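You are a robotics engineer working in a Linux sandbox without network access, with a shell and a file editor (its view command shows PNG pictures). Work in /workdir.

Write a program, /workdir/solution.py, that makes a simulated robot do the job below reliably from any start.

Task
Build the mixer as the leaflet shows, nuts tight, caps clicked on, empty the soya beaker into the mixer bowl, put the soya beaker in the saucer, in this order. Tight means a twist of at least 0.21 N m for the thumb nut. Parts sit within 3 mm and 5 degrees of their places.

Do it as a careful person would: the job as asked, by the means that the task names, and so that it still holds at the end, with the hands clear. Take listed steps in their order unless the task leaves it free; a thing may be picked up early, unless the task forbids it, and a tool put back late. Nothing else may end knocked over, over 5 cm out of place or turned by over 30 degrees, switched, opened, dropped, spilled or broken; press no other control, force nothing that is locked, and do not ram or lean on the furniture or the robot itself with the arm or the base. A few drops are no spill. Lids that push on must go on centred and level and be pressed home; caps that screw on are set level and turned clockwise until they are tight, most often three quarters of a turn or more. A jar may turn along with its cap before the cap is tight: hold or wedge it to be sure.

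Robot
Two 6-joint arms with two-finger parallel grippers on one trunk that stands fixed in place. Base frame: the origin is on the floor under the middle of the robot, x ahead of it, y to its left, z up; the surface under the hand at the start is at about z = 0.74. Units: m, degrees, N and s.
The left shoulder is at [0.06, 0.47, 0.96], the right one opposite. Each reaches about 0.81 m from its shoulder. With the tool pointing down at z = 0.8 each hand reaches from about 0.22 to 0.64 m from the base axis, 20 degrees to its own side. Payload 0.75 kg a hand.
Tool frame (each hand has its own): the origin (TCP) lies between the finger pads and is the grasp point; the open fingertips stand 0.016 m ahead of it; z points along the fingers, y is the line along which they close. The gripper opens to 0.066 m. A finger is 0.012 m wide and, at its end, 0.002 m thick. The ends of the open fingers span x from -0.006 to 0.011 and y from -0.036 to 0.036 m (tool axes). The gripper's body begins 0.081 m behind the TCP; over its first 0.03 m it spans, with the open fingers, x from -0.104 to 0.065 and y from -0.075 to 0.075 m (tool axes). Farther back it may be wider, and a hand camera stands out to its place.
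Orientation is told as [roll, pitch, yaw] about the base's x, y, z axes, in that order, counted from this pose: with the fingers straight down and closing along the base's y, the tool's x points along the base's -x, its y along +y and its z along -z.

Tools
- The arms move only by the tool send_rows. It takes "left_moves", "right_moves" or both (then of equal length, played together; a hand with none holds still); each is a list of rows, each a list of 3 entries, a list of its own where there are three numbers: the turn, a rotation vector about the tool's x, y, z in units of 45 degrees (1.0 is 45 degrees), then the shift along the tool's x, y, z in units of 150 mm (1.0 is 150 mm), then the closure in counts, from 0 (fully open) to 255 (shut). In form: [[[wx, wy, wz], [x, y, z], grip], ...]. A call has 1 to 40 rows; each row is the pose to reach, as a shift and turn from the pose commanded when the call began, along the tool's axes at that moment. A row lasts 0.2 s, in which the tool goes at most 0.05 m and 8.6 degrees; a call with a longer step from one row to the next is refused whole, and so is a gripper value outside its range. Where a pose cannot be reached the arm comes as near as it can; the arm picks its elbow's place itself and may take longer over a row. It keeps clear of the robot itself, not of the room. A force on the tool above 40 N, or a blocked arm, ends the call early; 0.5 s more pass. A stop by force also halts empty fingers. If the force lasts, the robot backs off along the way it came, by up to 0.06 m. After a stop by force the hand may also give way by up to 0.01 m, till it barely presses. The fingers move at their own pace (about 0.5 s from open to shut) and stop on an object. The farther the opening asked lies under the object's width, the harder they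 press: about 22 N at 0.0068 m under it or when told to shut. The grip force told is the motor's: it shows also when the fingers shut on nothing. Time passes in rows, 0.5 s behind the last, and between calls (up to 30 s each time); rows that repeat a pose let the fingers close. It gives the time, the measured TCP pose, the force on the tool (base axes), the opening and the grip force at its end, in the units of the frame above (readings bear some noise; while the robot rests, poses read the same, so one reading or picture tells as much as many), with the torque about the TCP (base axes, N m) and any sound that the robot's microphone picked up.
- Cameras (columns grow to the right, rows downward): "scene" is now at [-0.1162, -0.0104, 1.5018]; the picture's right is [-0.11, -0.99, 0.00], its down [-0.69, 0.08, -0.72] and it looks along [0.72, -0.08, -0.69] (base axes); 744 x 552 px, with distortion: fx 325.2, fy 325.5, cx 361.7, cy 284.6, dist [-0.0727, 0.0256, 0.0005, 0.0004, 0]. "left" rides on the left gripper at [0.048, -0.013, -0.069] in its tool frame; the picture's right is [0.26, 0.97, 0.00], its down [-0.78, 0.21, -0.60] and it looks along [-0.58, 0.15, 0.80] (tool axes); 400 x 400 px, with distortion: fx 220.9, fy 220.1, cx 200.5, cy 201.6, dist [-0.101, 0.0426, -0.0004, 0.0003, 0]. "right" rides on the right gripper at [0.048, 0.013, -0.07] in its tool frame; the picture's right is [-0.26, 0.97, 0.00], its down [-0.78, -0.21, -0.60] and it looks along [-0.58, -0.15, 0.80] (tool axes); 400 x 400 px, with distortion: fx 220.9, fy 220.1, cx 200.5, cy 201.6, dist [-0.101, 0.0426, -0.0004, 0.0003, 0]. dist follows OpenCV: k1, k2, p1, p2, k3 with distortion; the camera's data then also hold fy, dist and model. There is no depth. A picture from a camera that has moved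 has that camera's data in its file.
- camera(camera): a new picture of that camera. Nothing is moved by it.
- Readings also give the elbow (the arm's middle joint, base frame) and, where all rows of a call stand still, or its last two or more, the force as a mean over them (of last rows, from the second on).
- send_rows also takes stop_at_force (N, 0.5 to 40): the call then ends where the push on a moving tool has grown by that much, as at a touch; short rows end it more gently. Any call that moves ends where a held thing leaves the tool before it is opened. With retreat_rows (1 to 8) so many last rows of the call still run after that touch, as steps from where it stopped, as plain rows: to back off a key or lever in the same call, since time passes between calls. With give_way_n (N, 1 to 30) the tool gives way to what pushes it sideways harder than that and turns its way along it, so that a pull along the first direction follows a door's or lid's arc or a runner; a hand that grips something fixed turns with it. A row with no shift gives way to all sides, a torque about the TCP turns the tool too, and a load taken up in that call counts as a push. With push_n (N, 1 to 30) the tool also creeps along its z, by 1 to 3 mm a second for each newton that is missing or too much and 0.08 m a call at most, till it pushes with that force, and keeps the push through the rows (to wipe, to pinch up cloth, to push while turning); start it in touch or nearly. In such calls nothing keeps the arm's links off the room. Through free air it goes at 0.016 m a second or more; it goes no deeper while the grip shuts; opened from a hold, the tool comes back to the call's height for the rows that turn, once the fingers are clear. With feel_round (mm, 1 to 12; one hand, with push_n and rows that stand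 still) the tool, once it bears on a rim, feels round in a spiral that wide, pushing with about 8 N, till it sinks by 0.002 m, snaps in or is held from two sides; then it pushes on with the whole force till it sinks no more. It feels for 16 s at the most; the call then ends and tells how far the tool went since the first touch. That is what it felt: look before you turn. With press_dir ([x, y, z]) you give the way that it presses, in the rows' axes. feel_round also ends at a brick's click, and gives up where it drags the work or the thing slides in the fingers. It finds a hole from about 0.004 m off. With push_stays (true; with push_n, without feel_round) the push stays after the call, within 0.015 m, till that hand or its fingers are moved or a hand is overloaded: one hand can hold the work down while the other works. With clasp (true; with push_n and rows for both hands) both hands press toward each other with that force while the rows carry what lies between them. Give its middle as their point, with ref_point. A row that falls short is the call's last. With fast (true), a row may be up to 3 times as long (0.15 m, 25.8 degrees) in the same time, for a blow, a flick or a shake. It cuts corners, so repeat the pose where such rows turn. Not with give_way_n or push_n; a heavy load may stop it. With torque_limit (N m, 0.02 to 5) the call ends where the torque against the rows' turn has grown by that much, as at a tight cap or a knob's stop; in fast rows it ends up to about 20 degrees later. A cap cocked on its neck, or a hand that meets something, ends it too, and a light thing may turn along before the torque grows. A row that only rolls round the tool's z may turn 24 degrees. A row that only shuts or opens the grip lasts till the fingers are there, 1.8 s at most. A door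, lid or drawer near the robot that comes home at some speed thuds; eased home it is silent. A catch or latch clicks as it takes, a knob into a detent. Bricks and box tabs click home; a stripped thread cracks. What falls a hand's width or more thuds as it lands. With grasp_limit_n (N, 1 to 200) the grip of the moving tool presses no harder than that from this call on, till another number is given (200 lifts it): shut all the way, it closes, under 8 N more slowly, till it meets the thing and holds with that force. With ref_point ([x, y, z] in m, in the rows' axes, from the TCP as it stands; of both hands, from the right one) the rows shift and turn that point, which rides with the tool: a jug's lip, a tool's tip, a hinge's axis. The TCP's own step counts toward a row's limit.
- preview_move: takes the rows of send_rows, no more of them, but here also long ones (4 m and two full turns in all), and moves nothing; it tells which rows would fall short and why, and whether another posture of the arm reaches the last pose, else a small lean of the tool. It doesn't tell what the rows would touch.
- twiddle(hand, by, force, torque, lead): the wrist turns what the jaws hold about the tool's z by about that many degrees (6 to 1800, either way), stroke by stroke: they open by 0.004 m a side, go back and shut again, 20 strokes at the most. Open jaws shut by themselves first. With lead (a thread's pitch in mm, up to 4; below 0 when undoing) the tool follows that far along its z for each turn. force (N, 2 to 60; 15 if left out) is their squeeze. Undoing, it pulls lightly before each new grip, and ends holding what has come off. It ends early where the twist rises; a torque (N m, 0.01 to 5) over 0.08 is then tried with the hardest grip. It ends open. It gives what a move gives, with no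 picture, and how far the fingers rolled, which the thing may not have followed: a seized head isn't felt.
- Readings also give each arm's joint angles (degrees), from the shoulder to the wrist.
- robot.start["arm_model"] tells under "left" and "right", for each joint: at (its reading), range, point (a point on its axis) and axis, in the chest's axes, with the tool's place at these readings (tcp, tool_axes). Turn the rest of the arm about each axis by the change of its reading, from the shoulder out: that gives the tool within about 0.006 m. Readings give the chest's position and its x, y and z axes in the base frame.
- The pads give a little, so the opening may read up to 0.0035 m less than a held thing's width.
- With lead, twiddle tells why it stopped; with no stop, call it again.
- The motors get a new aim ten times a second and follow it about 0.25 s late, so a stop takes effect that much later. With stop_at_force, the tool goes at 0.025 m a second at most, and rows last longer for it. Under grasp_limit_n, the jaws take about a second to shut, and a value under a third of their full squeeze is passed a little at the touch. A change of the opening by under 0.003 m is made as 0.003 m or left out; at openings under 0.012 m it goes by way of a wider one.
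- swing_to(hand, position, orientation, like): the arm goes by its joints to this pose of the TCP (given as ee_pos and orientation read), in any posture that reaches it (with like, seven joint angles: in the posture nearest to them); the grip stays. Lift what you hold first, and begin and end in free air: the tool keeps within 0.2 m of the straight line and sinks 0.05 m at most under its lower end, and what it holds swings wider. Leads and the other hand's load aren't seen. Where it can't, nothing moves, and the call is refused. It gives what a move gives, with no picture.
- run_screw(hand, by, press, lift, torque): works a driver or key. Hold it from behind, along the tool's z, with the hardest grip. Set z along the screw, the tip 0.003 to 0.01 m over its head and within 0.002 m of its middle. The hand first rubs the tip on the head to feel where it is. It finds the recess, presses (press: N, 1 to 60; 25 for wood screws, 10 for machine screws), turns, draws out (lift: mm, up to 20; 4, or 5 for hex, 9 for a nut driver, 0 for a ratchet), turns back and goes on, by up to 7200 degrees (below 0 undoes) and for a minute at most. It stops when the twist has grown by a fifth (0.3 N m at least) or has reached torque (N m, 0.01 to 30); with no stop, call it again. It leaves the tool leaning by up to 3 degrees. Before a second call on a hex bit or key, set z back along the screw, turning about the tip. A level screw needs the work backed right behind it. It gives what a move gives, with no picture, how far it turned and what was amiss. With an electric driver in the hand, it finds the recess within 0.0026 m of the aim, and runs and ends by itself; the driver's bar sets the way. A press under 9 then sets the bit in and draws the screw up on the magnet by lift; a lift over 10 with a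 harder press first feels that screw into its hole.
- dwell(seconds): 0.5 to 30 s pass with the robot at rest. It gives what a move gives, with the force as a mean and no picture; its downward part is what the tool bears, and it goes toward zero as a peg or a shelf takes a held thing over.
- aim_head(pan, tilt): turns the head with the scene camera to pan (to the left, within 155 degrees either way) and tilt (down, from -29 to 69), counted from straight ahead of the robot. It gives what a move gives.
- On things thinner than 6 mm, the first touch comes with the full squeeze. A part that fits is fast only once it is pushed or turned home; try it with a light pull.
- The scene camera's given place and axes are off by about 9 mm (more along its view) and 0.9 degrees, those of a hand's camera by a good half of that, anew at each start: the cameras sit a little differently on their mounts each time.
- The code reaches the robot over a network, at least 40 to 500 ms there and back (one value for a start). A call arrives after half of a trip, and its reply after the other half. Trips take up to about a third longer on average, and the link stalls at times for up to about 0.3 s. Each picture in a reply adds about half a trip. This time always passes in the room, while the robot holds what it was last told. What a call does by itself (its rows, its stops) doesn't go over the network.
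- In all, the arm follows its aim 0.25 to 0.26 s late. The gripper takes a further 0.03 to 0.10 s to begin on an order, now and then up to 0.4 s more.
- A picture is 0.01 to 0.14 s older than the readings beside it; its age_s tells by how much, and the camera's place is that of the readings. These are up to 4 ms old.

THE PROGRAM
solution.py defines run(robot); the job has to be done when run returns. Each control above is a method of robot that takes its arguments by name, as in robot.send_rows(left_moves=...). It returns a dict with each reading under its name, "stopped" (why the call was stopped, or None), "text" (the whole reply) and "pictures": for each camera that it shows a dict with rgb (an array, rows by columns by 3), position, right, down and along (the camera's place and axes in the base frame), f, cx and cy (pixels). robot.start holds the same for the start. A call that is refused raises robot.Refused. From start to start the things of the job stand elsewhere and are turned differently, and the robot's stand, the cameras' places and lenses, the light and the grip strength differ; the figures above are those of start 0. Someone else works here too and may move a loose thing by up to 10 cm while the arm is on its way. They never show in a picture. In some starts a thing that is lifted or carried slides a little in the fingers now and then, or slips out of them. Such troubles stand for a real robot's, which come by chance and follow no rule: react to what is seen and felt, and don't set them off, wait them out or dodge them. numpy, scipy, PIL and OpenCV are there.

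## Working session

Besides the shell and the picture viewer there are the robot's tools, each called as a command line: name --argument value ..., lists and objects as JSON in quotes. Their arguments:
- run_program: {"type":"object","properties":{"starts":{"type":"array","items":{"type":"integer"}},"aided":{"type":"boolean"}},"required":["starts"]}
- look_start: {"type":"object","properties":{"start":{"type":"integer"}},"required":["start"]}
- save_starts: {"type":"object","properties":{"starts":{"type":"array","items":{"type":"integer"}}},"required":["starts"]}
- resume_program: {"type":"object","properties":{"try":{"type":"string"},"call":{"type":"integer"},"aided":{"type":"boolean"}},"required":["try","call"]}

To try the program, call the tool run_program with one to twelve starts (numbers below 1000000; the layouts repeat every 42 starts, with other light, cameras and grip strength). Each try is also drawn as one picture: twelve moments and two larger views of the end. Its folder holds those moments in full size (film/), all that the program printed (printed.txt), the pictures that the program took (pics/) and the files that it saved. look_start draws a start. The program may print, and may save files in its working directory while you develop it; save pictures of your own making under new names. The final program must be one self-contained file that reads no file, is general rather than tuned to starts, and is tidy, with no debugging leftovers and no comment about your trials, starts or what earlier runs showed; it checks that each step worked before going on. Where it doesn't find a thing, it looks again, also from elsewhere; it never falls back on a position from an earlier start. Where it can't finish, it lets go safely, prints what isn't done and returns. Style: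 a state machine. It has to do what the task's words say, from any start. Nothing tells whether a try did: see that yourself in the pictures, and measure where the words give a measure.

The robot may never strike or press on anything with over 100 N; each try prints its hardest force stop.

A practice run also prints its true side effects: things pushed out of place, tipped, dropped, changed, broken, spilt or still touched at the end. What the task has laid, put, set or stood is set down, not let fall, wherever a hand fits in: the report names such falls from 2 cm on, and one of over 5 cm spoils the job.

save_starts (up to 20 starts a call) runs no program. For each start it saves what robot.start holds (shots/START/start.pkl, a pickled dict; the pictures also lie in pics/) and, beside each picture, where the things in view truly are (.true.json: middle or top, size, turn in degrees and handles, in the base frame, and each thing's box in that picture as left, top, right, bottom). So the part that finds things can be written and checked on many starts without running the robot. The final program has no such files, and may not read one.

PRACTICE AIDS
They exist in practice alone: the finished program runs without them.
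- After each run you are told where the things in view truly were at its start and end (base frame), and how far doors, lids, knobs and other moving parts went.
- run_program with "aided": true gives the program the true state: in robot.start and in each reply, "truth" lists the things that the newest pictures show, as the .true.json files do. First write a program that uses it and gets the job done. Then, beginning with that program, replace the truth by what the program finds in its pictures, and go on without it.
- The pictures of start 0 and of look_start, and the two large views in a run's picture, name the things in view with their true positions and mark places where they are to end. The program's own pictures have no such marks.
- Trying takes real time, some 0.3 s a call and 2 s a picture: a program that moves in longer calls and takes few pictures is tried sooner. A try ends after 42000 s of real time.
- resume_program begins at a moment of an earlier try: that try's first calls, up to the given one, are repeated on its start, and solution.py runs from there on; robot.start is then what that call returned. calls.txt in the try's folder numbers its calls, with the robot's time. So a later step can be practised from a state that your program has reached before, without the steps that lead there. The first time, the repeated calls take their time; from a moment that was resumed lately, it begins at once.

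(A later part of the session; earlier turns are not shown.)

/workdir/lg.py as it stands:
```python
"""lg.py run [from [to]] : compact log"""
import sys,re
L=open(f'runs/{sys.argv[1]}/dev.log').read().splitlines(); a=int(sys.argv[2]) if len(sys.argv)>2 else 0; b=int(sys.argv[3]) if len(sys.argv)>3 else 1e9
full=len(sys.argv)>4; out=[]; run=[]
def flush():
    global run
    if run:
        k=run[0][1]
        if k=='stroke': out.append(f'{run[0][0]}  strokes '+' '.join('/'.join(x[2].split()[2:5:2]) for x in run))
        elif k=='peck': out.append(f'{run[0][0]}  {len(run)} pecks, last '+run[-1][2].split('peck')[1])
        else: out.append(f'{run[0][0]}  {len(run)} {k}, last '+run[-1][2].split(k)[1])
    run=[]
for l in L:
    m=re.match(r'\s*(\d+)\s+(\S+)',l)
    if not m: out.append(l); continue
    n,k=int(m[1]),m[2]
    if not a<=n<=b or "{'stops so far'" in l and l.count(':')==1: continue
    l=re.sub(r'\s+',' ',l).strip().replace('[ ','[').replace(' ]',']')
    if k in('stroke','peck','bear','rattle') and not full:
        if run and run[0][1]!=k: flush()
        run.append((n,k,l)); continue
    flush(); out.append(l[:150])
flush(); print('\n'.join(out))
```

```bash
cd /workdir && cat src/a_geom.py src/f_arm.py
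```

```text
import contextlib
import functools
import itertools
from collections import Counter, namedtuple

import cv2
import numpy as np
from scipy.spatial import ConvexHull
from scipy.spatial.distance import cdist
from scipy.spatial.transform import Rotation

# ---------------------------------------------------------------------------
# Geometry
# ---------------------------------------------------------------------------

MM = 1e-3
DEG = np.pi / 180
TABLE_Z = 0.74
UP = np.array([0.0, 0.0, 1.0])
TOOL_DOWN = np.diag([-1.0, 1.0, -1.0])


def unit(v):
    v = np.asarray(v, float)
    return v / np.maximum(np.linalg.norm(v, axis=-1, keepdims=True), 1e-12)


def norm(v):
    return float(np.linalg.norm(v))


def first(entry):
    return entry[0]


def wrap(angle, period=2 * np.pi):
    return (angle + period / 2) % period - period / 2


def cross(a, b):
    a, b = np.asarray(a), np.asarray(b)
    return a[..., [1, 2, 0]] * b[..., [2, 0, 1]] - a[..., [2, 0, 1]] * b[..., [1, 2, 0]]


def skew(v):
    return np.array([[0, -v[2], v[1]], [v[2], 0, -v[0]], [-v[1], v[0], 0]])


def rot_x(a):
    c, s = np.cos(a), np.sin(a)
    return np.array([[1, 0, 0], [0, c, -s], [0, s, c]])


def rot_y(a):
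    c, s = np.cos(a), np.sin(a)
    return np.array([[c, 0, s], [0, 1, 0], [-s, 0, c]])


def rot_z(a):
    c, s = np.cos(a), np.sin(a)
    return np.array([[c, -s, 0], [s, c, 0], [0, 0, 1]])


def rot_exp(w):
    return cv2.Rodrigues(np.asarray(w, float))[0]


def rot_log(R):
    return Rotation.from_matrix(R).as_rotvec()


def rot_between(a, b):
    """The smallest rotation that takes direction a to direction b."""
    a, b = unit(a), unit(b)
    return rot_exp(unit(cross(a, b)) * np.arctan2(norm(cross(a, b)), a @ b))


def angle_between(a, b):
    return float(np.arccos(np.clip(unit(a) @ unit(b), -1, 1)))


def heading(v):
    return float(np.arctan2(v[1], v[0]))


def pose(R=None, p=(0, 0, 0)):
    T = np.eye(4)
    if R is not None:
        T[:3, :3] = R
    T[:3, 3] = p
    return T


def inv(T):
    return pose(T[:3, :3].T, -T[:3, :3].T @ T[:3, 3])


def apply(T, points):
    return np.asarray(points) @ T[:3, :3].T + T[:3, 3]


def nudged(T, d):
    """T shifted by d[:3] and turned by d[3:] about its own origin, in its parent's axes."""
    return pose(rot_exp(d[3:]) @ T[:3, :3], T[:3, 3] + d[:3])


def pose_gap(A, B):
    """The nudge that takes B to A."""
    return np.r_[A[:3, 3] - B[:3, 3], rot_log(A[:3, :3] @ B[:3, :3].T)]


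def twist_map(R, origin):
    """Maps a nudge about origin, told in the axes R, to a twist about the base origin."""
    A = np.zeros((6, 6))
    A[:3, :3] = A[3:, 3:] = R
    A[:3, 3:] = skew(origin) @ R
    return A
# ---------------------------------------------------------------------------
# The arms: kinematics, and moves that allow for the joints' play
# ---------------------------------------------------------------------------

class Setback(Exception):
    """A step did not work as meant; the state machine decides how to go on."""


class NoViewpoint(Setback):
    """There is no place from which to look at something."""


class NoWay(Setback):
    """No way was found to take or move a thing."""


def orientation_matrix(roll_pitch_yaw):
    return Rotation.from_euler("xyz", roll_pitch_yaw, degrees=True).as_matrix() @ TOOL_DOWN


def raised(T, height):
    return T + np.outer([0, 0, height, 0], [0, 0, 0, 1])


def within(miss, allowed):
    return norm(miss[:2]) < allowed[0] and (np.abs(miss) < allowed).all()


class Arm:
    UPPER, CRANKED, FOREARM, HAND = 0.30585, 11.227 * DEG, 0.3, 0.1998
    LOWEST = np.radians([-120, -95, 14, -150, 18, -168])
    HIGHEST = np.radians([120, 68, 165, 150, 120, 168])
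    EASY = np.radians([[-90, -60, 50, -60, 45, -110], [90, 50, 140, 60, 110, 110], [30, 20, 20, 60, 20, 50]])
    OFFSETS = np.radians([1.0, 0.4, 0.5, 2.6, 2.0, 2.6])
    WANDER = np.radians([0.04, 0.04, 0.06, 0.08, 0.08, 0.08])
    SCATTER = np.radians([0.09, 0.13, 0.18, 0.13, 0.16, 0.13])
    LEARNABLE = np.radians([[0.8, 1.8, 3.0, 2.0, 2.0, 1.5], [0.1, 0.5, 0.3, 0.12, 0.15, 0.12]]).T
    STIFFNESS = np.array([130, 180, 180, 35, 35, 7.4])
    OPENING = 0.066

    def __init__(self, robot, estimator, side):
        self.robot, self.estimator, self.side = robot, estimator, side
        self.sign = 1 if side == "right" else -1
        self.shoulder = np.array([0.06, -0.47 * self.sign, 0.96])
        self.errors = np.zeros(15)
        self.index = estimator.enrol(self, np.diag(np.r_[self.OFFSETS, self.WANDER, 0.005, 0.005, 0.001] ** 2))
        self.q = None
        self.read(robot.start)
        self.command = self.q.copy()
        self.learnt, self.doubt = np.zeros((6, 2)), np.tile(np.diag([25.0, 0.5]), (6, 1, 1))
        self.grip, self.held, self.stopped, self.clicked, self.adrift = 0, None, None, False, False

    # Kinematics. Joint vectors are readings; poses are true ones, as far as the filter knows.

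    def chain(self, q):
        """The nominal tool pose, and each joint's axis and a point on it."""
        turret = rot_z(q[0])
        elbow = self.shoulder + (turret @ rot_y(q[1] + self.CRANKED))[:, 2] * self.UPPER
        forearm = turret @ rot_y(q[1] + q[2])
        wrist = elbow + forearm[:, 2] * self.FOREARM
        rolled = forearm @ rot_z(q[3])
        R = rolled @ rot_y(q[4]) @ rot_z(q[5])
        axes = np.array([UP, turret[:, 1], turret[:, 1], forearm[:, 2], rolled[:, 1], R[:, 2]])
        points = np.array([self.shoulder, self.shoulder, elbow, wrist, wrist, wrist])
        return pose(R, wrist + R[:, 2] * self.HAND), axes, points

    def inverse(self, T):
        """The nominal joint angles for a tool pose, or for an array of them."""
        w = T[..., :3, 3] - T[..., :3, 2] * self.HAND - self.shoulder
        a, b, d = self.UPPER, self.FOREARM, np.linalg.norm(w, axis=-1)
        lift = np.arccos(np.clip((a * a + d * d - b * b) / (2 * a * d), -1, 1))
        bend = np.arccos(np.clip((d * d - a * a - b * b) / (2 * a * b), -1, 1))
        q1, q2 = np.arctan2(w[..., 1], w[..., 0]), np.arccos(w[..., 2] / d) - lift - self.CRANKED
        q3 = bend + self.CRANKED
        c1, s1, c, s = (f(angle)[..., None] for angle in (q1, q2 + q3) for f in (np.cos, np.sin))
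        outward, y = c1 * T[..., 0, :3] + s1 * T[..., 1, :3], c1 * T[..., 1, :3] - s1 * T[..., 0, :3]
        x, z = c * outward - s * T[..., 2, :3], s * outward + c * T[..., 2, :3]
        return np.stack([q1, q2, q3, np.arctan2(y[..., 2], x[..., 2]), np.arccos(np.clip(z[..., 2], -1, 1)),
                         np.arctan2(z[..., 1], -z[..., 0])], -1)

    def shift(self, step):
        self.errors += step

    def tool_at(self, q):
        T = self.chain(q + self.errors[:6] + self.errors[6:12])[0]
        T[:3, 3] += self.errors[12:]
        return T

    @property
    def pose(self):
        return self.tool_at(self.q)

    def locate(self):
        _, axes, points = self.chain(self.q + self.errors[:6])
        twists = np.vstack([cross(points + self.errors[12:], axes).T, axes.T])
        J = self.estimator.locate()[1]
        J[:, self.index] = np.hstack([twists, twists, np.eye(6, 3)])
        return self.pose, J

    def readings_for(self, T):
        return self.inverse(T - pose(np.eye(3), self.errors[12:]) + np.eye(4)) - self.errors[:6] - self.errors[6:12]

    def permits(self, q, margin):
        """Whether postures lie within the joints' ranges, and keep the upper arm from leaning out to the side."""
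        leaning = -self.sign * np.sin(q[..., 0]) * np.sin(np.minimum(q[..., 1], 0))
        return ((q > self.LOWEST + margin) & (q < self.HIGHEST - margin)).all(-1) & (leaning < 0.21 - margin / 2)

    def solve(self, T, margin=0.0):
        """The readings at which the tool truly is at T, or None if it can't get there."""
        q = self.readings_for(T)
        return q if self.permits(q, margin) else None

    def strain(self, T):
        """How awkward tool poses are for the arm; infinite where they are out of reach."""
        q = self.readings_for(T)
        beyond = np.maximum(0, np.maximum(self.EASY[0] - q, q - self.EASY[1])) / self.EASY[2]
        return np.where(self.permits(q, 2.5 * DEG), (beyond ** 2).sum(-1), np.inf)

    # Readings

    def note(self, T):
        """Takes in a read tool pose; the part of the arm's error that wanders fades with travel."""
        q = self.inverse(T)
        if self.q is not None:
            keep = np.exp(-norm(q - self.q) / (40 * DEG) - 0.01)
            wander = slice(self.index.start + 6, self.index.start + 12)
            self.errors[6:12] *= keep
            self.estimator.replace(wander, keep * np.eye(len(self.estimator.P))[wander])
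            self.estimator.P[wander, wander] += (1 - keep ** 2) * np.diag(self.WANDER ** 2)
        self.q = q

    def read(self, reply):
        side = self.side
        self.read_pose = pose(orientation_matrix(reply[side + "_orientation"]), reply[side + "_ee_pos"])
        self.gap, self.force = reply[side + "_finger_gap"], np.array(reply[side + "_ft_force"])
        self.twist, self.joints = self.read_pose[:3, 2] @ reply[side + "_ft_torque"], reply[side + "_joint angles"]
        self.note(self.read_pose)
        return reply

    # Moves

    def play(self, q):
        """The middle and half the width of the band, counted from the command, in which the readings rest."""
        T, axes, points = self.chain(q)
        moment = 9 * (points[3] + T[:3, 2] * 0.085 - points)
        moment[1:3] += 7.75 * (points[2] - points[1:3]) + 4 * (points[3] - points[1:3])
        load = (cross(moment, -UP) * axes).sum(1)
        sag = [0, 0.25, 0.4, 0, 0, 0] + load * [0, 0.14, 0, 0.45, 0.3, 0]
        half = [0.14, 0.5, 0.42, 0.15, 0.18, 0.15] + load * [0, 0.08, 0, 0, 0, 0]
        return sag * DEG + self.learnt[:, 0], half * DEG + self.learnt[:, 1]

    def learn_play(self, miss, sense, travel):
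        """A small Kalman filter for each joint. The band's middle changes with the posture."""
        keep = np.exp(-travel / 0.25 - 0.002)
        self.doubt[:, 0, 0] += (1 - keep ** 2) * (25 - self.doubt[:, 0, 0])
        self.doubt[:, [0, 1], [1, 0]] *= keep
        dragged = (sense == 0) & (np.abs(miss) > 0.15 * DEG)
        sense = np.where(dragged, np.sign(miss), sense)
        h = np.column_stack([np.abs(sense), -sense])
        Ph = np.einsum("jab,jb->ja", self.doubt, h)
        gain = Ph / (1 + (h * Ph).sum(1, keepdims=True))
        self.doubt -= gain[:, :, None] * Ph[:, None]
        self.learnt = np.clip(self.learnt + gain * miss[:, None], -self.LEARNABLE, self.LEARNABLE)

    def commands_along(self, path):
        """Commands that make the readings follow path, where that ends, and which way each joint went last."""
        commands, last, sense = [], self.q, np.zeros(6)
        for q in path:
            moving = np.abs(q - last) > 0.02 * DEG
            sense = np.where(moving, np.sign(q - last), sense)
            sag, half = self.play(q)
            if not commands:
                commands.append(last - sag + sense * half)
            last = np.where(moving, q, last)
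            commands.append(last - sag + sense * half)
        return commands, last, sense

    def rows_for(self, commands):
        """Splits the commands into steps that a row may take."""
        steps, last = [], self.command
        for q in commands:
            count, load = 0, 1.0
            while load >= 1:
                count = int(max(count, 1) * load - 1e-9) + 1
                part = [last + (q - last) * k / count for k in range(count + 1)]
                tools = [self.chain(p)[0] for p in part]
                gaps = [pose_gap(a, b) for a, b in zip(tools, tools[1:])]
                turn = 8.3 * DEG if (q != last)[:5].any() else 23 * DEG
                load = max(max(norm(gap[:3]) / 0.048, norm(gap[3:]) / turn) for gap in gaps)
            steps += part[1:]
            last = q
        return steps

    def send(self, commands, **options):
        """Plays joint commands; returns the last reply."""
        steps = self.rows_for(commands)
        while True:
            batch, steps = steps[:40], steps[40:]
            back = inv(self.chain(self.command)[0])
            rows = [[list(rot_log(D[:3, :3]) / (45 * DEG)), list(D[:3, 3] / 0.15), self.grip]
                    for D in (back @ self.chain(q)[0] for q in batch)]
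            reply = self.read(self.robot.send_rows(**{self.side + "_moves": rows}, **options))
            self.command = batch[-1]
            self.clicked |= any(word in str(reply.get("heard")) for word in ("snap", "click"))
            self.stopped = reply["stopped"] or next((key for key in reply if "out of reach" in key), None)
            if self.stopped:
                self.command, self.adrift = self.q.copy(), True
            if self.stopped or not steps:
                return reply

    def follow(self, path, rest=3, contact=False, **options):
        """Moves along a path of readings and ends with the motors at ease. Free moves teach it the play."""
        travel = 0.4 * norm((path[-1] - self.q)[:5])
        if travel > 0.1:
            self.learnt[:, 0] *= 0.3
        commands, end, sense = self.commands_along(path)
        reply = self.send(commands + commands[-1:] * rest + [end - self.play(end)[0]], **options)
        self.learn_play(*((0 * end, 0 * sense) if self.stopped or contact else (self.q - end, sense)), travel)
        return reply

    def ramp(self, command, rows, rest):
        return self.send([self.command + (command - self.command) * min(1, (k + 1) / rows) for k in range(rows + rest)])

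    def relax(self, rows=1):
        """Takes the load off the motors where the arm stands."""
        return self.ramp(self.q - self.play(self.q)[0], rows, rows > 1)

    def bear(self, q, force, point):
        """Commands the posture q, and so far beyond it that a point of the tool pushes with the force."""
        torques = force @ self.levers(point)[:3]
        sag, half = self.play(q)
        return self.ramp(q - sag + np.clip(torques, -1, 1) * half + torques / self.STIFFNESS, 2, 2)

    def straight(self, goal, step=0.02, start=None):
        """Readings along the straight way to goal, or None."""
        start = self.pose if start is None else start
        gap = pose_gap(goal, start)
        count = int(max(norm(gap[:3]), norm(gap[3:]) * 0.2) / step) + 1
        path = [self.solve(nudged(start, gap * (k + 1) / count), -2 * DEG) for k in range(count)]
        if any(q is None for q in path):
            return None
        return path if np.abs(np.diff([self.readings_for(start)] + path, axis=0)).max() < 30 * DEG else None

    def move(self, goal, step=0.02, **options):
        path = self.straight(goal, step)
        if path is None:
            raise Setback("a straight move is out of reach")
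        return self.follow(path, **options)

    def levers(self, point):
        """How a point of the tool shifts, and how the tool turns, with each joint."""
        T, axes, points = self.chain(self.q + self.errors[:6])
        return np.vstack([cross(axes, apply(T, point) - points).T, axes.T])

    def miss(self, goal, point):
        return np.r_[apply(goal, point) - apply(self.pose, point), pose_gap(goal, self.pose)[3:]]

    def trim(self, miss, levers, allowed):
        """The change of readings that best makes up for a miss. Each joint that moves adds scatter."""
        miss, J = miss / allowed, levers / allowed[:, None]
        best = miss @ miss, np.zeros(6)
        for choice in range(1, 64):
            free, dq = [j for j in range(6) if choice >> j & 1], np.zeros(6)
            dq[free] = np.linalg.lstsq(J[:, free], miss, rcond=1e-3)[0]
            cost = norm(J @ dq - miss) ** 2 + 0.5 * norm((J * self.SCATTER)[:, free]) ** 2
            if cost < best[0]:
                best = cost, dq
        return best[1]

    def settle(self, goal, point=(0, 0, 0), across=MM, along=2 * MM, lean=DEG, turn=None, tries=5, hover=0.0):
        """Brings a point of the tool to its place in goal, or to where a dip by hover will take it there."""
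        allowed = np.array([across, across, along, lean, lean, turn or lean])
        for _ in range(tries):
            miss, levers = self.miss(goal, point), self.levers(point)
            if hover:
                shear = np.eye(6)
                shear[:2, 2] = -levers[:2, 1] / levers[2, 1]
                miss, levers = shear @ miss + np.eye(6)[2] * hover, shear @ levers
            dq = self.trim(miss, levers, allowed)
            if within(miss, allowed) or not dq.any():
                break
            self.follow([self.q + dq])
            if self.stopped:
                break

    def dip(self, point, depth):
        """Lowers a point of the tool by the shoulder alone, which bears lightly on whatever stops it."""
        step = -np.eye(6)[1] * depth / self.levers(point)[2, 1]
        self.follow([self.q + step / 2, self.q + step], 4, depth > 0)

    def set_grip(self, gap, rows=1, **options):
        self.grip = int(np.clip(round(255 * (1 - gap / self.OPENING)), 0, 255))
        return self.send([self.command] * rows, **options)

    def swing(self, T):
        """A move through free air that also puts the command at a known place."""
        angles = Rotation.from_matrix(T[:3, :3] @ TOOL_DOWN).as_euler("xyz", degrees=True)
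        self.read(self.robot.swing_to(hand=self.side, position=list(T[:3, 3]), orientation=list(angles),
                                      like=list(self.joints)))
        self.command, self.adrift = self.inverse(T), False

    def anchor(self):
        """A stop leaves the command somewhere near the readings; this makes it known again where the arm stands."""
        if self.adrift:
            with contextlib.suppress(self.robot.Refused):
                self.swing(self.chain(self.q - self.play(self.q)[0] + self.learnt[:, 0])[0])
                self.learnt[:, 0], self.doubt[:, 0, 0] = 0, 25
```

```bash
cd /workdir && cat src/k_seat.py
```

```text
# ---------------------------------------------------------------------------
# Fitting a held part onto a pin or into a hole, tightening nuts, pressing caps home
# ---------------------------------------------------------------------------

# Where a part belongs: its pose on a parent, the height over that pose at which it first has to
# find its way in, the height from which it comes down, and how high it may stay when let go.
Seat = namedtuple("Seat", "parent local entry rise proud")

SEARCH = [np.zeros(3)] * 2 + [rot_z(a * DEG)[:, 0] * r * MM for r, turns in
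                              ((1.4, (0, 180, 60, 240, 120, 300)), (0, (0,)), (2.5, range(30, 1100, 135)),
                               (3.4, range(0, 1080, 108)))
                              for a in turns]
BRIDGE_TURNS = np.radians([0, 0.55, -0.55, 1.1, -1.1])
CRANK_DROOP = pose(rot_y(7.5 * DEG), UP * 1.6 * MM)  # its end sinks to the bridge till the shaft cap is on
PITCH = 1.25 * MM
LEAST_TWIST = 0.21 + 0.08  # what makes a nut tight, and what the wrist's friction adds to the reading
AMPLE_TWIST = 0.38  # beyond this the pads walk off the nut


class Fitting:
    """Brings the part in a hand down to its seat."""

    def __init__(self, hand, seat, plan):
        self.hand, self.seat, self.thing = hand, seat, hand.held
        turn = heading((inv(seat.parent.pose) @ plan.target)[:, 0])
        self.local = seat.local @ pose(rot_z(turn - wrap(turn, 90 * DEG)))
        self.tool_axes = (plan.target @ plan.grasp.held)[:3, :3]
        self.offset, self.swing, self.rattles = np.zeros(3), 0.0, 0

    @property
    def foot(self):
        return self.thing.local[:3, 3]

    @property
    def place(self):
        """Where the part is, counted from its seat."""
        return (inv(self.seat.parent.pose @ self.local) @ self.thing.pose)[:3, 3]

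    @property
    def height(self):
        return self.place[2]

    @property
    def engaged(self):
        """Whether the part is already on its pin or in its hole."""
        if self.thing.name == "bridge":
            return norm(self.place[:2]) < 4.5 * MM and abs(self.height) < 0.3 * self.seat.entry
        return norm(self.place[:2]) < 4 * MM and self.height < self.seat.entry - 3 * MM

    def height_at(self, q):
        """The part's height at other readings of the arm."""
        return self.height + (apply(self.hand.tool_at(q), self.foot) - apply(self.hand.pose, self.foot))[2]

    def goal(self, height):
        """The tool's pose that holds the part in line with its seat, at a height over it."""
        seated = self.seat.parent.pose @ self.local
        R = rot_z(self.swing) @ seated[:3, :3] if self.thing.kind.period else self.tool_axes @ self.thing.local[:3, :3]
        return pose(rot_between(R[:, 2], seated[:3, 2]) @ R, apply(seated, UP * height) + self.offset) @ inv(self.thing.local)

    def look(self):
        return self.hand.look(self.seat.parent, self.thing, others=6 if self.thing.name == "bridge" else 4)

    def lift_off(self):
        """Takes a part that is caught beside its seat straight up, levelling it on the way."""
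        T = self.thing.pose
        level = pose(rot_between(T[:3, 2], UP) @ T[:3, :3], T[:3, 3] - UP * self.height)
        for height in (self.height + 8 * MM, self.seat.rise + 0.01):
            self.hand.move(raised(level, height) @ inv(self.thing.local), 0.008, contact=True)
            self.hand.check()
        self.look()

    def approach(self):
        """Comes in by way of places from which the camera sees past the part to its seat."""
        hand, seat = self.hand, self.seat
        if norm(self.place[:2]) < 0.025 and self.height < seat.rise:
            self.lift_off()
        above = self.goal(seat.rise + 0.02)
        ways = [seat.parent.pose[:3, 1] * side for side in (1.2, -1.2)] if self.thing.name == "bridge" else [
            unit(above[:3, 0] * [-1, -1, 0])]
        for way in ways:
            aside = nudged(above, np.r_[way * 0.025, 0, 0, 0])
            if hand.solve(aside) is not None and hand.clearance(hand.world.obstacles(), aside) > 8 * MM and hand.route(aside):
                hand.travel(aside)
                self.look()
        hand.travel(self.goal(seat.rise + 0.02))
        self.look()
        hand.move(self.goal(seat.rise + 0.006))
        hand.check()
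        self.look()
        if seat.rise > seat.entry + MM:
            hand.settle(self.goal(seat.rise + HOVER), self.foot, across=1.2 * MM, tries=3)
            hand.move(self.goal(seat.entry + HOVER), 0.008, contact=True)
            hand.check()
            self.look()

    def find_way_in(self):
        """Pecks on and then around where the entry is seen, until the part sinks in. The shaft cap's way in
        is too short to tell by eye, so it first feels for the pin's top."""
        feeler = [self.tool_axes[:, 1] * [1, 1, 0] * 4.5 * MM] * (self.thing.name == "shaft cap")
        search, middle, touches, swings = iter(feeler + SEARCH), np.zeros(3), [], iter(BRIDGE_TURNS)
        for count in range(len(SEARCH)):
            self.offset = middle + next(search)
            rim = np.median([self.height_at(q) for q in touches] or [self.seat.entry])
            self.peck(rim)
            if self.height > max(rim - (4.2 if touches else 7.5) * MM, 1.8 * MM):
                touches += [self.hand.q] * (self.thing.name != "bowl")  # the bowl gives too much in the fingers
                self.hand.dip(self.foot, -HOVER)
                if count % 2 == 0:
                    self.look()
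                continue
            self.offset = middle + 0.8 * (self.offset - middle)
            if self.thing.name != "bridge" or self.on_both_posts():
                return True
            search, middle = iter(SEARCH), self.back_out(next(swings, 0))
        return False

    def peck(self, rim):
        """Hovers over the rim and dips. Where the part gives way, the hand follows up."""
        hand, turn = self.hand, 0.2 * DEG if self.thing.name == "bridge" else DEG
        hand.settle(self.goal(max(rim, self.seat.entry)), self.foot, across=0.7 * MM, turn=turn, tries=4, hover=HOVER)
        hand.dip(self.foot, self.height - rim + 7 * MM)
        hand.check()
        if max(rim - 8 * MM, 1.8 * MM) < self.height < rim - 1.2 * MM:
            hand.dip(self.foot, min(self.height - rim + 16 * MM, 10 * MM))
            hand.check()

    def on_both_posts(self):
        """Whether the bridge goes on down. With one end up on its post, it stops half way."""
        self.sink()
        if self.height < 0.43 * self.seat.entry:
            self.work_down()
        return self.engaged

    def back_out(self, swing):
        """Lifts the bridge off the one post that it has found. Returns the offset at which it finds that post
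        again when it is swung by an angle."""
        self.thing.loosen(variances(0, [0, 3, 1]))
        self.look()
        seated = self.seat.parent.pose @ self.local
        ends = np.outer([1, -1], [POST_X * MM, 0, 0])
        end = min(ends, key=lambda end: norm(apply(self.thing.pose, end) - apply(seated, end)))
        found = apply(self.thing.pose, end) - seated[:3, 3]
        self.hand.move(self.goal(self.seat.entry + HOVER + 2 * MM), 0.004, contact=True)
        self.hand.check()
        self.thing.loosen(variances(0, [0, 1.5, 1]))
        self.look()
        self.swing = swing
        return (found - rot_z(swing) @ seated[:3, :3] @ end) * [1, 1, 0]

    def sink(self):
        """Goes on down till the part is home or something stops it."""
        hand, proud = self.hand, self.seat.proud
        while self.height > proud + 6 * MM:
            aim = max(self.height - 20 * MM, proud)
            hand.move(self.goal(aim), 0.008, contact=True)
            hand.check()
            if self.height > aim + 4 * MM:
                break
        for push in (5 * MM, 10 * MM):
            hand.dip(self.foot, np.clip(self.height - proud + 2 * MM, 0, 5 * MM) + push)
            hand.check()
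            if self.height < proud:
                break
        hand.relax()

    def rattle(self, reach, turn, bearing=6 * MM):
        """Bears lightly on the part and sways it to and fro through the middle of its play."""
        hand, path = self.hand, []
        goal = self.goal(self.height - bearing)
        foot = apply(goal, self.foot)
        for k in range(25):
            sway = rot_z(k * 10 * DEG + self.rattles)[:, 0] * reach * np.sin(k * np.pi / 3)
            R = rot_z(turn * np.sin(k * np.pi / 4))
            path.append(hand.readings_for(pose(R, foot - R @ foot + sway) @ goal))
        self.rattles += 1
        hand.follow(path, contact=True)
        hand.check()

    def straighten(self):
        """Looks how the part has given way in the fingers, eases off and sets it in line again."""
        self.thing.loosen(9 * self.thing.slack())
        self.look()
        self.hand.move(self.goal(self.height + 2 * MM), 0.004, contact=True)
        self.hand.check()

    def work_down(self):
        """Works the part down past every ledge on its way. True if it gets home."""
        for count in range(6):
            self.sink()
            if self.height < self.seat.proud + 0.5 * MM:
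                return True
            if count % 2:
                self.straighten()
            self.rattle(6 * MM, 2.5 * DEG * bool(self.thing.kind.period))
        return False

    def turn_along(self, stand):
        """Turns the part, and the shaft with it, till it lies along the stand."""
        self.look()
        turn = wrap(heading(stand.pose[:, 0]) - heading(self.thing.pose[:, 0]), np.pi)
        if abs(turn) > 1.5 * DEG:
            self.seat.parent.local = self.seat.parent.local @ pose(rot_z(turn))
            self.seat.parent.loosen(variances(0, [0, 0, 3]))
            self.hand.move(self.hand.pose @ self.thing.local @ pose(rot_z(turn)) @ inv(self.thing.local), contact=True)

    def let_go(self):
        """Leaves the part on its parent, draws back and looks at it."""
        hand, thing, seat = self.hand, self.thing, self.seat
        height = max(self.height, 0)
        hand.let_go()
        R = self.local[:3, :3] if thing.kind.period else np.eye(3)
        local, doubt = pose(R, seat.local[:3, 3] + UP * height / 2), 0.4
        if thing.name == "crank":
            local, doubt = local @ CRANK_DROOP, 2
        thing.reset(seat.parent, local, variances([0.6, 0.6, 1 + height / MM], [doubt, doubt, 2]))
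        hand.withdraw()
        return hand.look(seat.parent, thing)


class Tightening:
    """Runs a nut down its thread, stroke by stroke, and pulls it tight."""

    AXIS_POINT = np.array([0, 0, 12 * MM])
    FIRST_ROLL, STROKE = -150 * DEG, 295 * DEG
    OPENING = 0.042

    def __init__(self, hand, nut, seat):
        self.hand, self.nut, self.seat = hand, nut, seat

    @property
    def height(self):
        return np.clip((self.nut.local - self.seat.local)[2, 3], 0, 7 * MM)

    @property
    def gripped(self):
        return 0.023 < self.hand.gap < 0.03

    def goal(self, above=0.0):
        """The tool's pose over the nut at the beginning of a stroke."""
        T = raised(pose(TOOL_DOWN, apply(self.seat.parent.pose, self.seat.local[:3, 3])), self.height + 19 * MM + above)
        for _ in range(2):
            T = T @ pose(rot_z(self.FIRST_ROLL - self.hand.readings_for(T)[5]))
        return T

    def roll(self, by, step, pitch=0.0, **options):
        hand = self.hand
        start, count = hand.command.copy(), int(abs(by) / step) + 1
        screwing = np.eye(6)[5] - np.eye(6)[1] * pitch / (2 * np.pi) / hand.levers(self.AXIS_POINT)[2, 1]
        hand.send([start + screwing * by * (k + 1) / count for k in range(count)], **options)

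    def pull_tight(self):
        """Turns on by little steps. Returns the highest twist that is read while the fingers are on the nut."""
        hand, twist = self.hand, 0.0
        end = min(hand.q[5] + 45 * DEG, hand.HIGHEST[5])
        while hand.command[5] < end and twist < AMPLE_TWIST and self.gripped:
            hand.ramp(hand.command + np.eye(6)[5] * 2.2 * DEG, 1, 1)
            twist = max(twist, -hand.twist * self.gripped)
            if hand.stopped:
                break
        return twist

    def stroke(self):
        """Grips the nut, turns it and lets it go. Returns how far it ran freely, and the twist that it then bore."""
        hand, nut = self.hand, self.nut
        hand.settle(self.goal(), self.AXIS_POINT, across=1.2 * MM, along=1.2 * MM)
        hand.check()
        hand.set_grip(0, 2)
        if not self.gripped:
            hand.set_grip(self.OPENING, 2)
            raise Setback("the fingers did not close on the nut")
        if self.height > 6 * MM:
            hand.dip(self.AXIS_POINT, 4 * MM)
        start = hand.q[5]
        self.roll(self.STROKE, 12 * DEG, PITCH, torque_limit=0.15)
        ran = hand.q[5] - start
        height = max(0.0, self.height - ran / (2 * np.pi) * PITCH)
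        twist = self.pull_tight() if hand.stopped else 0.0
        hand.relax()
        hand.set_grip(self.OPENING, 2)
        hand.anchor()
        nut.local = raised(nut.local, height - (nut.local - self.seat.local)[2, 3])
        nut.loosen(variances([0, 0, 1.0], 0))
        return ran, twist

    def run(self):
        """True if the nut bears the twist in two grips without running on, and is then seen down on the bridge."""
        hand, stand, wanted, proofs = self.hand, self.seat.parent, AMPLE_TWIST, 0
        hand.set_grip(self.OPENING)
        hand.travel(self.goal(0.03))
        hand.look(stand, self.nut, others=1)
        hand.settle(self.goal(0.03), self.AXIS_POINT, across=1.5 * MM, along=5 * MM, tries=2)
        hand.move(self.goal(), 0.01)
        for _ in range(16):
            ran, twist = self.stroke()
            wanted = max(wanted - 0.025 * bool(twist), LEAST_TWIST)
            proofs = (proofs if ran < 30 * DEG else 0) + int(twist > wanted)
            if proofs == 2:
                break
            self.roll(self.FIRST_ROLL - hand.q[5], 22 * DEG)
            hand.check()
            hand.look(stand, self.nut, others=1)
        hand.withdraw()
        hand.look(stand, self.nut)
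        return proofs == 2 and self.height < 1.5 * MM


def press(hand, cap):
    """Presses on a cap with the fingertips, harder and harder till it clicks. True if it shows afterwards."""
    obstacles, options = hand.world.obstacles(cap), []

    def on_top(R, above):
        return pose(R, apply(cap.pose, UP * cap.shape.corners[:, 2].max()) + UP * above - R @ TIP)

    for yaw, lean in itertools.product(range(0, 360, 20), (0, -8, 8, -15, 15)):
        T = on_top(rot_z(yaw * DEG) @ rot_y(lean * DEG) @ TOOL_DOWN, 0)
        if hand.clearance(obstacles, raised(T, -8 * MM), 5 * MM) > 3 * MM:
            options.append((hand.strain(T) + hand.strain(raised(T, 0.03)) + hand.view_cost(T) + (lean / 10) ** 2, T))
    R = min(options, key=first, default=(0, hand.home))[1][:3, :3]
    hand.set_grip(0.03)
    hand.travel(on_top(R, 0.028))
    hand.move(on_top(R, 0.01))
    if not hand.look(cap.parent, cap) and not hand.look(cap):
        raise Setback("the %s does not show on its pin" % cap.name)
    hand.set_grip(5 * MM, 2)
    hand.settle(on_top(R, 0), TIP, across=0.8 * MM, hover=HOVER)
    hand.dip(TIP, 2 * HOVER)
    touch = apply(hand.pose, TIP)
    for force in range(4, 35, 3):
        hand.bear(hand.q, -UP * force, TIP)
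        if hand.clicked and force > 8 or hand.stopped or norm((apply(hand.pose, TIP) - touch)[:2]) > 6 * MM:
            break
    hand.relax(4)
    hand.lift(0.02)
    hand.set_grip(0.03)
    cap.loosen(variances([0, 0, 4], 0))
    hand.look(cap.parent, cap)
    return hand.seen[cap]
```

```bash
cd /workdir && python lg.py 087_start206 378 425 | cut -c1-170; echo; python lg.py 087_start208 200 240 | cut -c1-170
```

```text
385  1 pecks, last  off [0. 0.] rim 6.0 yaw 0.0 at [1.4 -3.4 -0.5]
390 let go at [2. -4.2 0.6] seen True [2.9 1.7 -3.2]
390 == check_seat (fit the bowl) t 868
394 look stand:False 0.44 bowl:False 0.52
395 look bowl:False 0.70
398 SETBACK the bowl is not home check_seat
398 == recover (fit the bowl) t 889
401 == fetch (fit the bowl) t 894
411 == fit (fit the bowl) t 912
422  1 pecks, last  off [0. 0.] rim 6.0 yaw -0.0 at [1.1 2.7 -0.5]

206  1 pecks, last  off [0. 0.] rim 6.0 yaw 0.0 at [-1.8 -0.6 0.5]
211 look nut:False 0.55
211 let go at [-0.6 -1.1 1.8] seen True [2.7 1.3 -0.]
211 == check_seat (fit the bowl) t 504
214 look bowl:False 0.70
215 look bowl:False 0.70
217 look bowl:False 0.76
218 look bowl:False 0.72
221 SETBACK the bowl is not home check_seat
221 == recover (fit the bowl) t 533
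224 == fetch (fit the bowl) t 539
232 == fit (fit the bowl) t 555
```

```bash
cd /workdir && python lg.py 087_start207 232 270 | cut -c1-170; echo; python lg.py 087_start207 535 575 | cut -c1-170
```

```text
232  2 rattle, last  2.5 [1.4 -1.7 2.4]
241 straighten [0.1 -2.1 2.4] [-3.1 -1.8 3.2] turned [-0.1 -0.2 0.2]
242  1 rattle, last  3.2 [2.1 -1.5 2.6]
245 let go at [2.1 -1.5 2.6] seen True [-0.4 -0.7 2.1]
245 == check_seat (fit the paddle) t 534
249 SETBACK the paddle is not home check_seat
249 == recover (fit the paddle) t 540
252 == fetch (fit the paddle) t 546
260 == fit (fit the paddle) t 560
266 let go at [0.6 -1.3 1.5] seen True [-0.8 -0.5 0.2]
266 == check_seat (fit the paddle) t 568
270 == fetch (fit the sleeve) t 575
270 pick sleeve right cost 0.0 lean 0 w 20 [409.5 -394.1 795.4] -> [329.9 -27.6 754.4]

535  1 rattle, last  10.9 [3.4 -0.1 10.6]
541 straighten [4.3 0.1 10.3] [1.6 -0.2 12.3] turned [-0.5 0.2 0.]
542  1 rattle, last  12.3 [3.7 -1. 10.7]
545 let go at [3.7 -1. 10.7] seen True [0. 0.2 7.3]
545 == check_seat (fit the bush) t 1110
549 SETBACK the bush is not home check_seat
549 == recover (fit the bush) t 1115
552 == fetch (fit the bush) t 1120
560 == fit (fit the bush) t 1135
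566 let go at [-1. 1.1 0.2] seen True [0.3 -0.2 0.4]
566 == check_seat (fit the bush) t 1143
570 == fetch (fit the nut) t 1149
574 make_out nut True 0.96 axis [0. -0. 10.]
574 pick nut right cost 0.1 lean 0 w 28 [479.8 -553.7 747.2] -> [329.9 -28.2 859.5]
```

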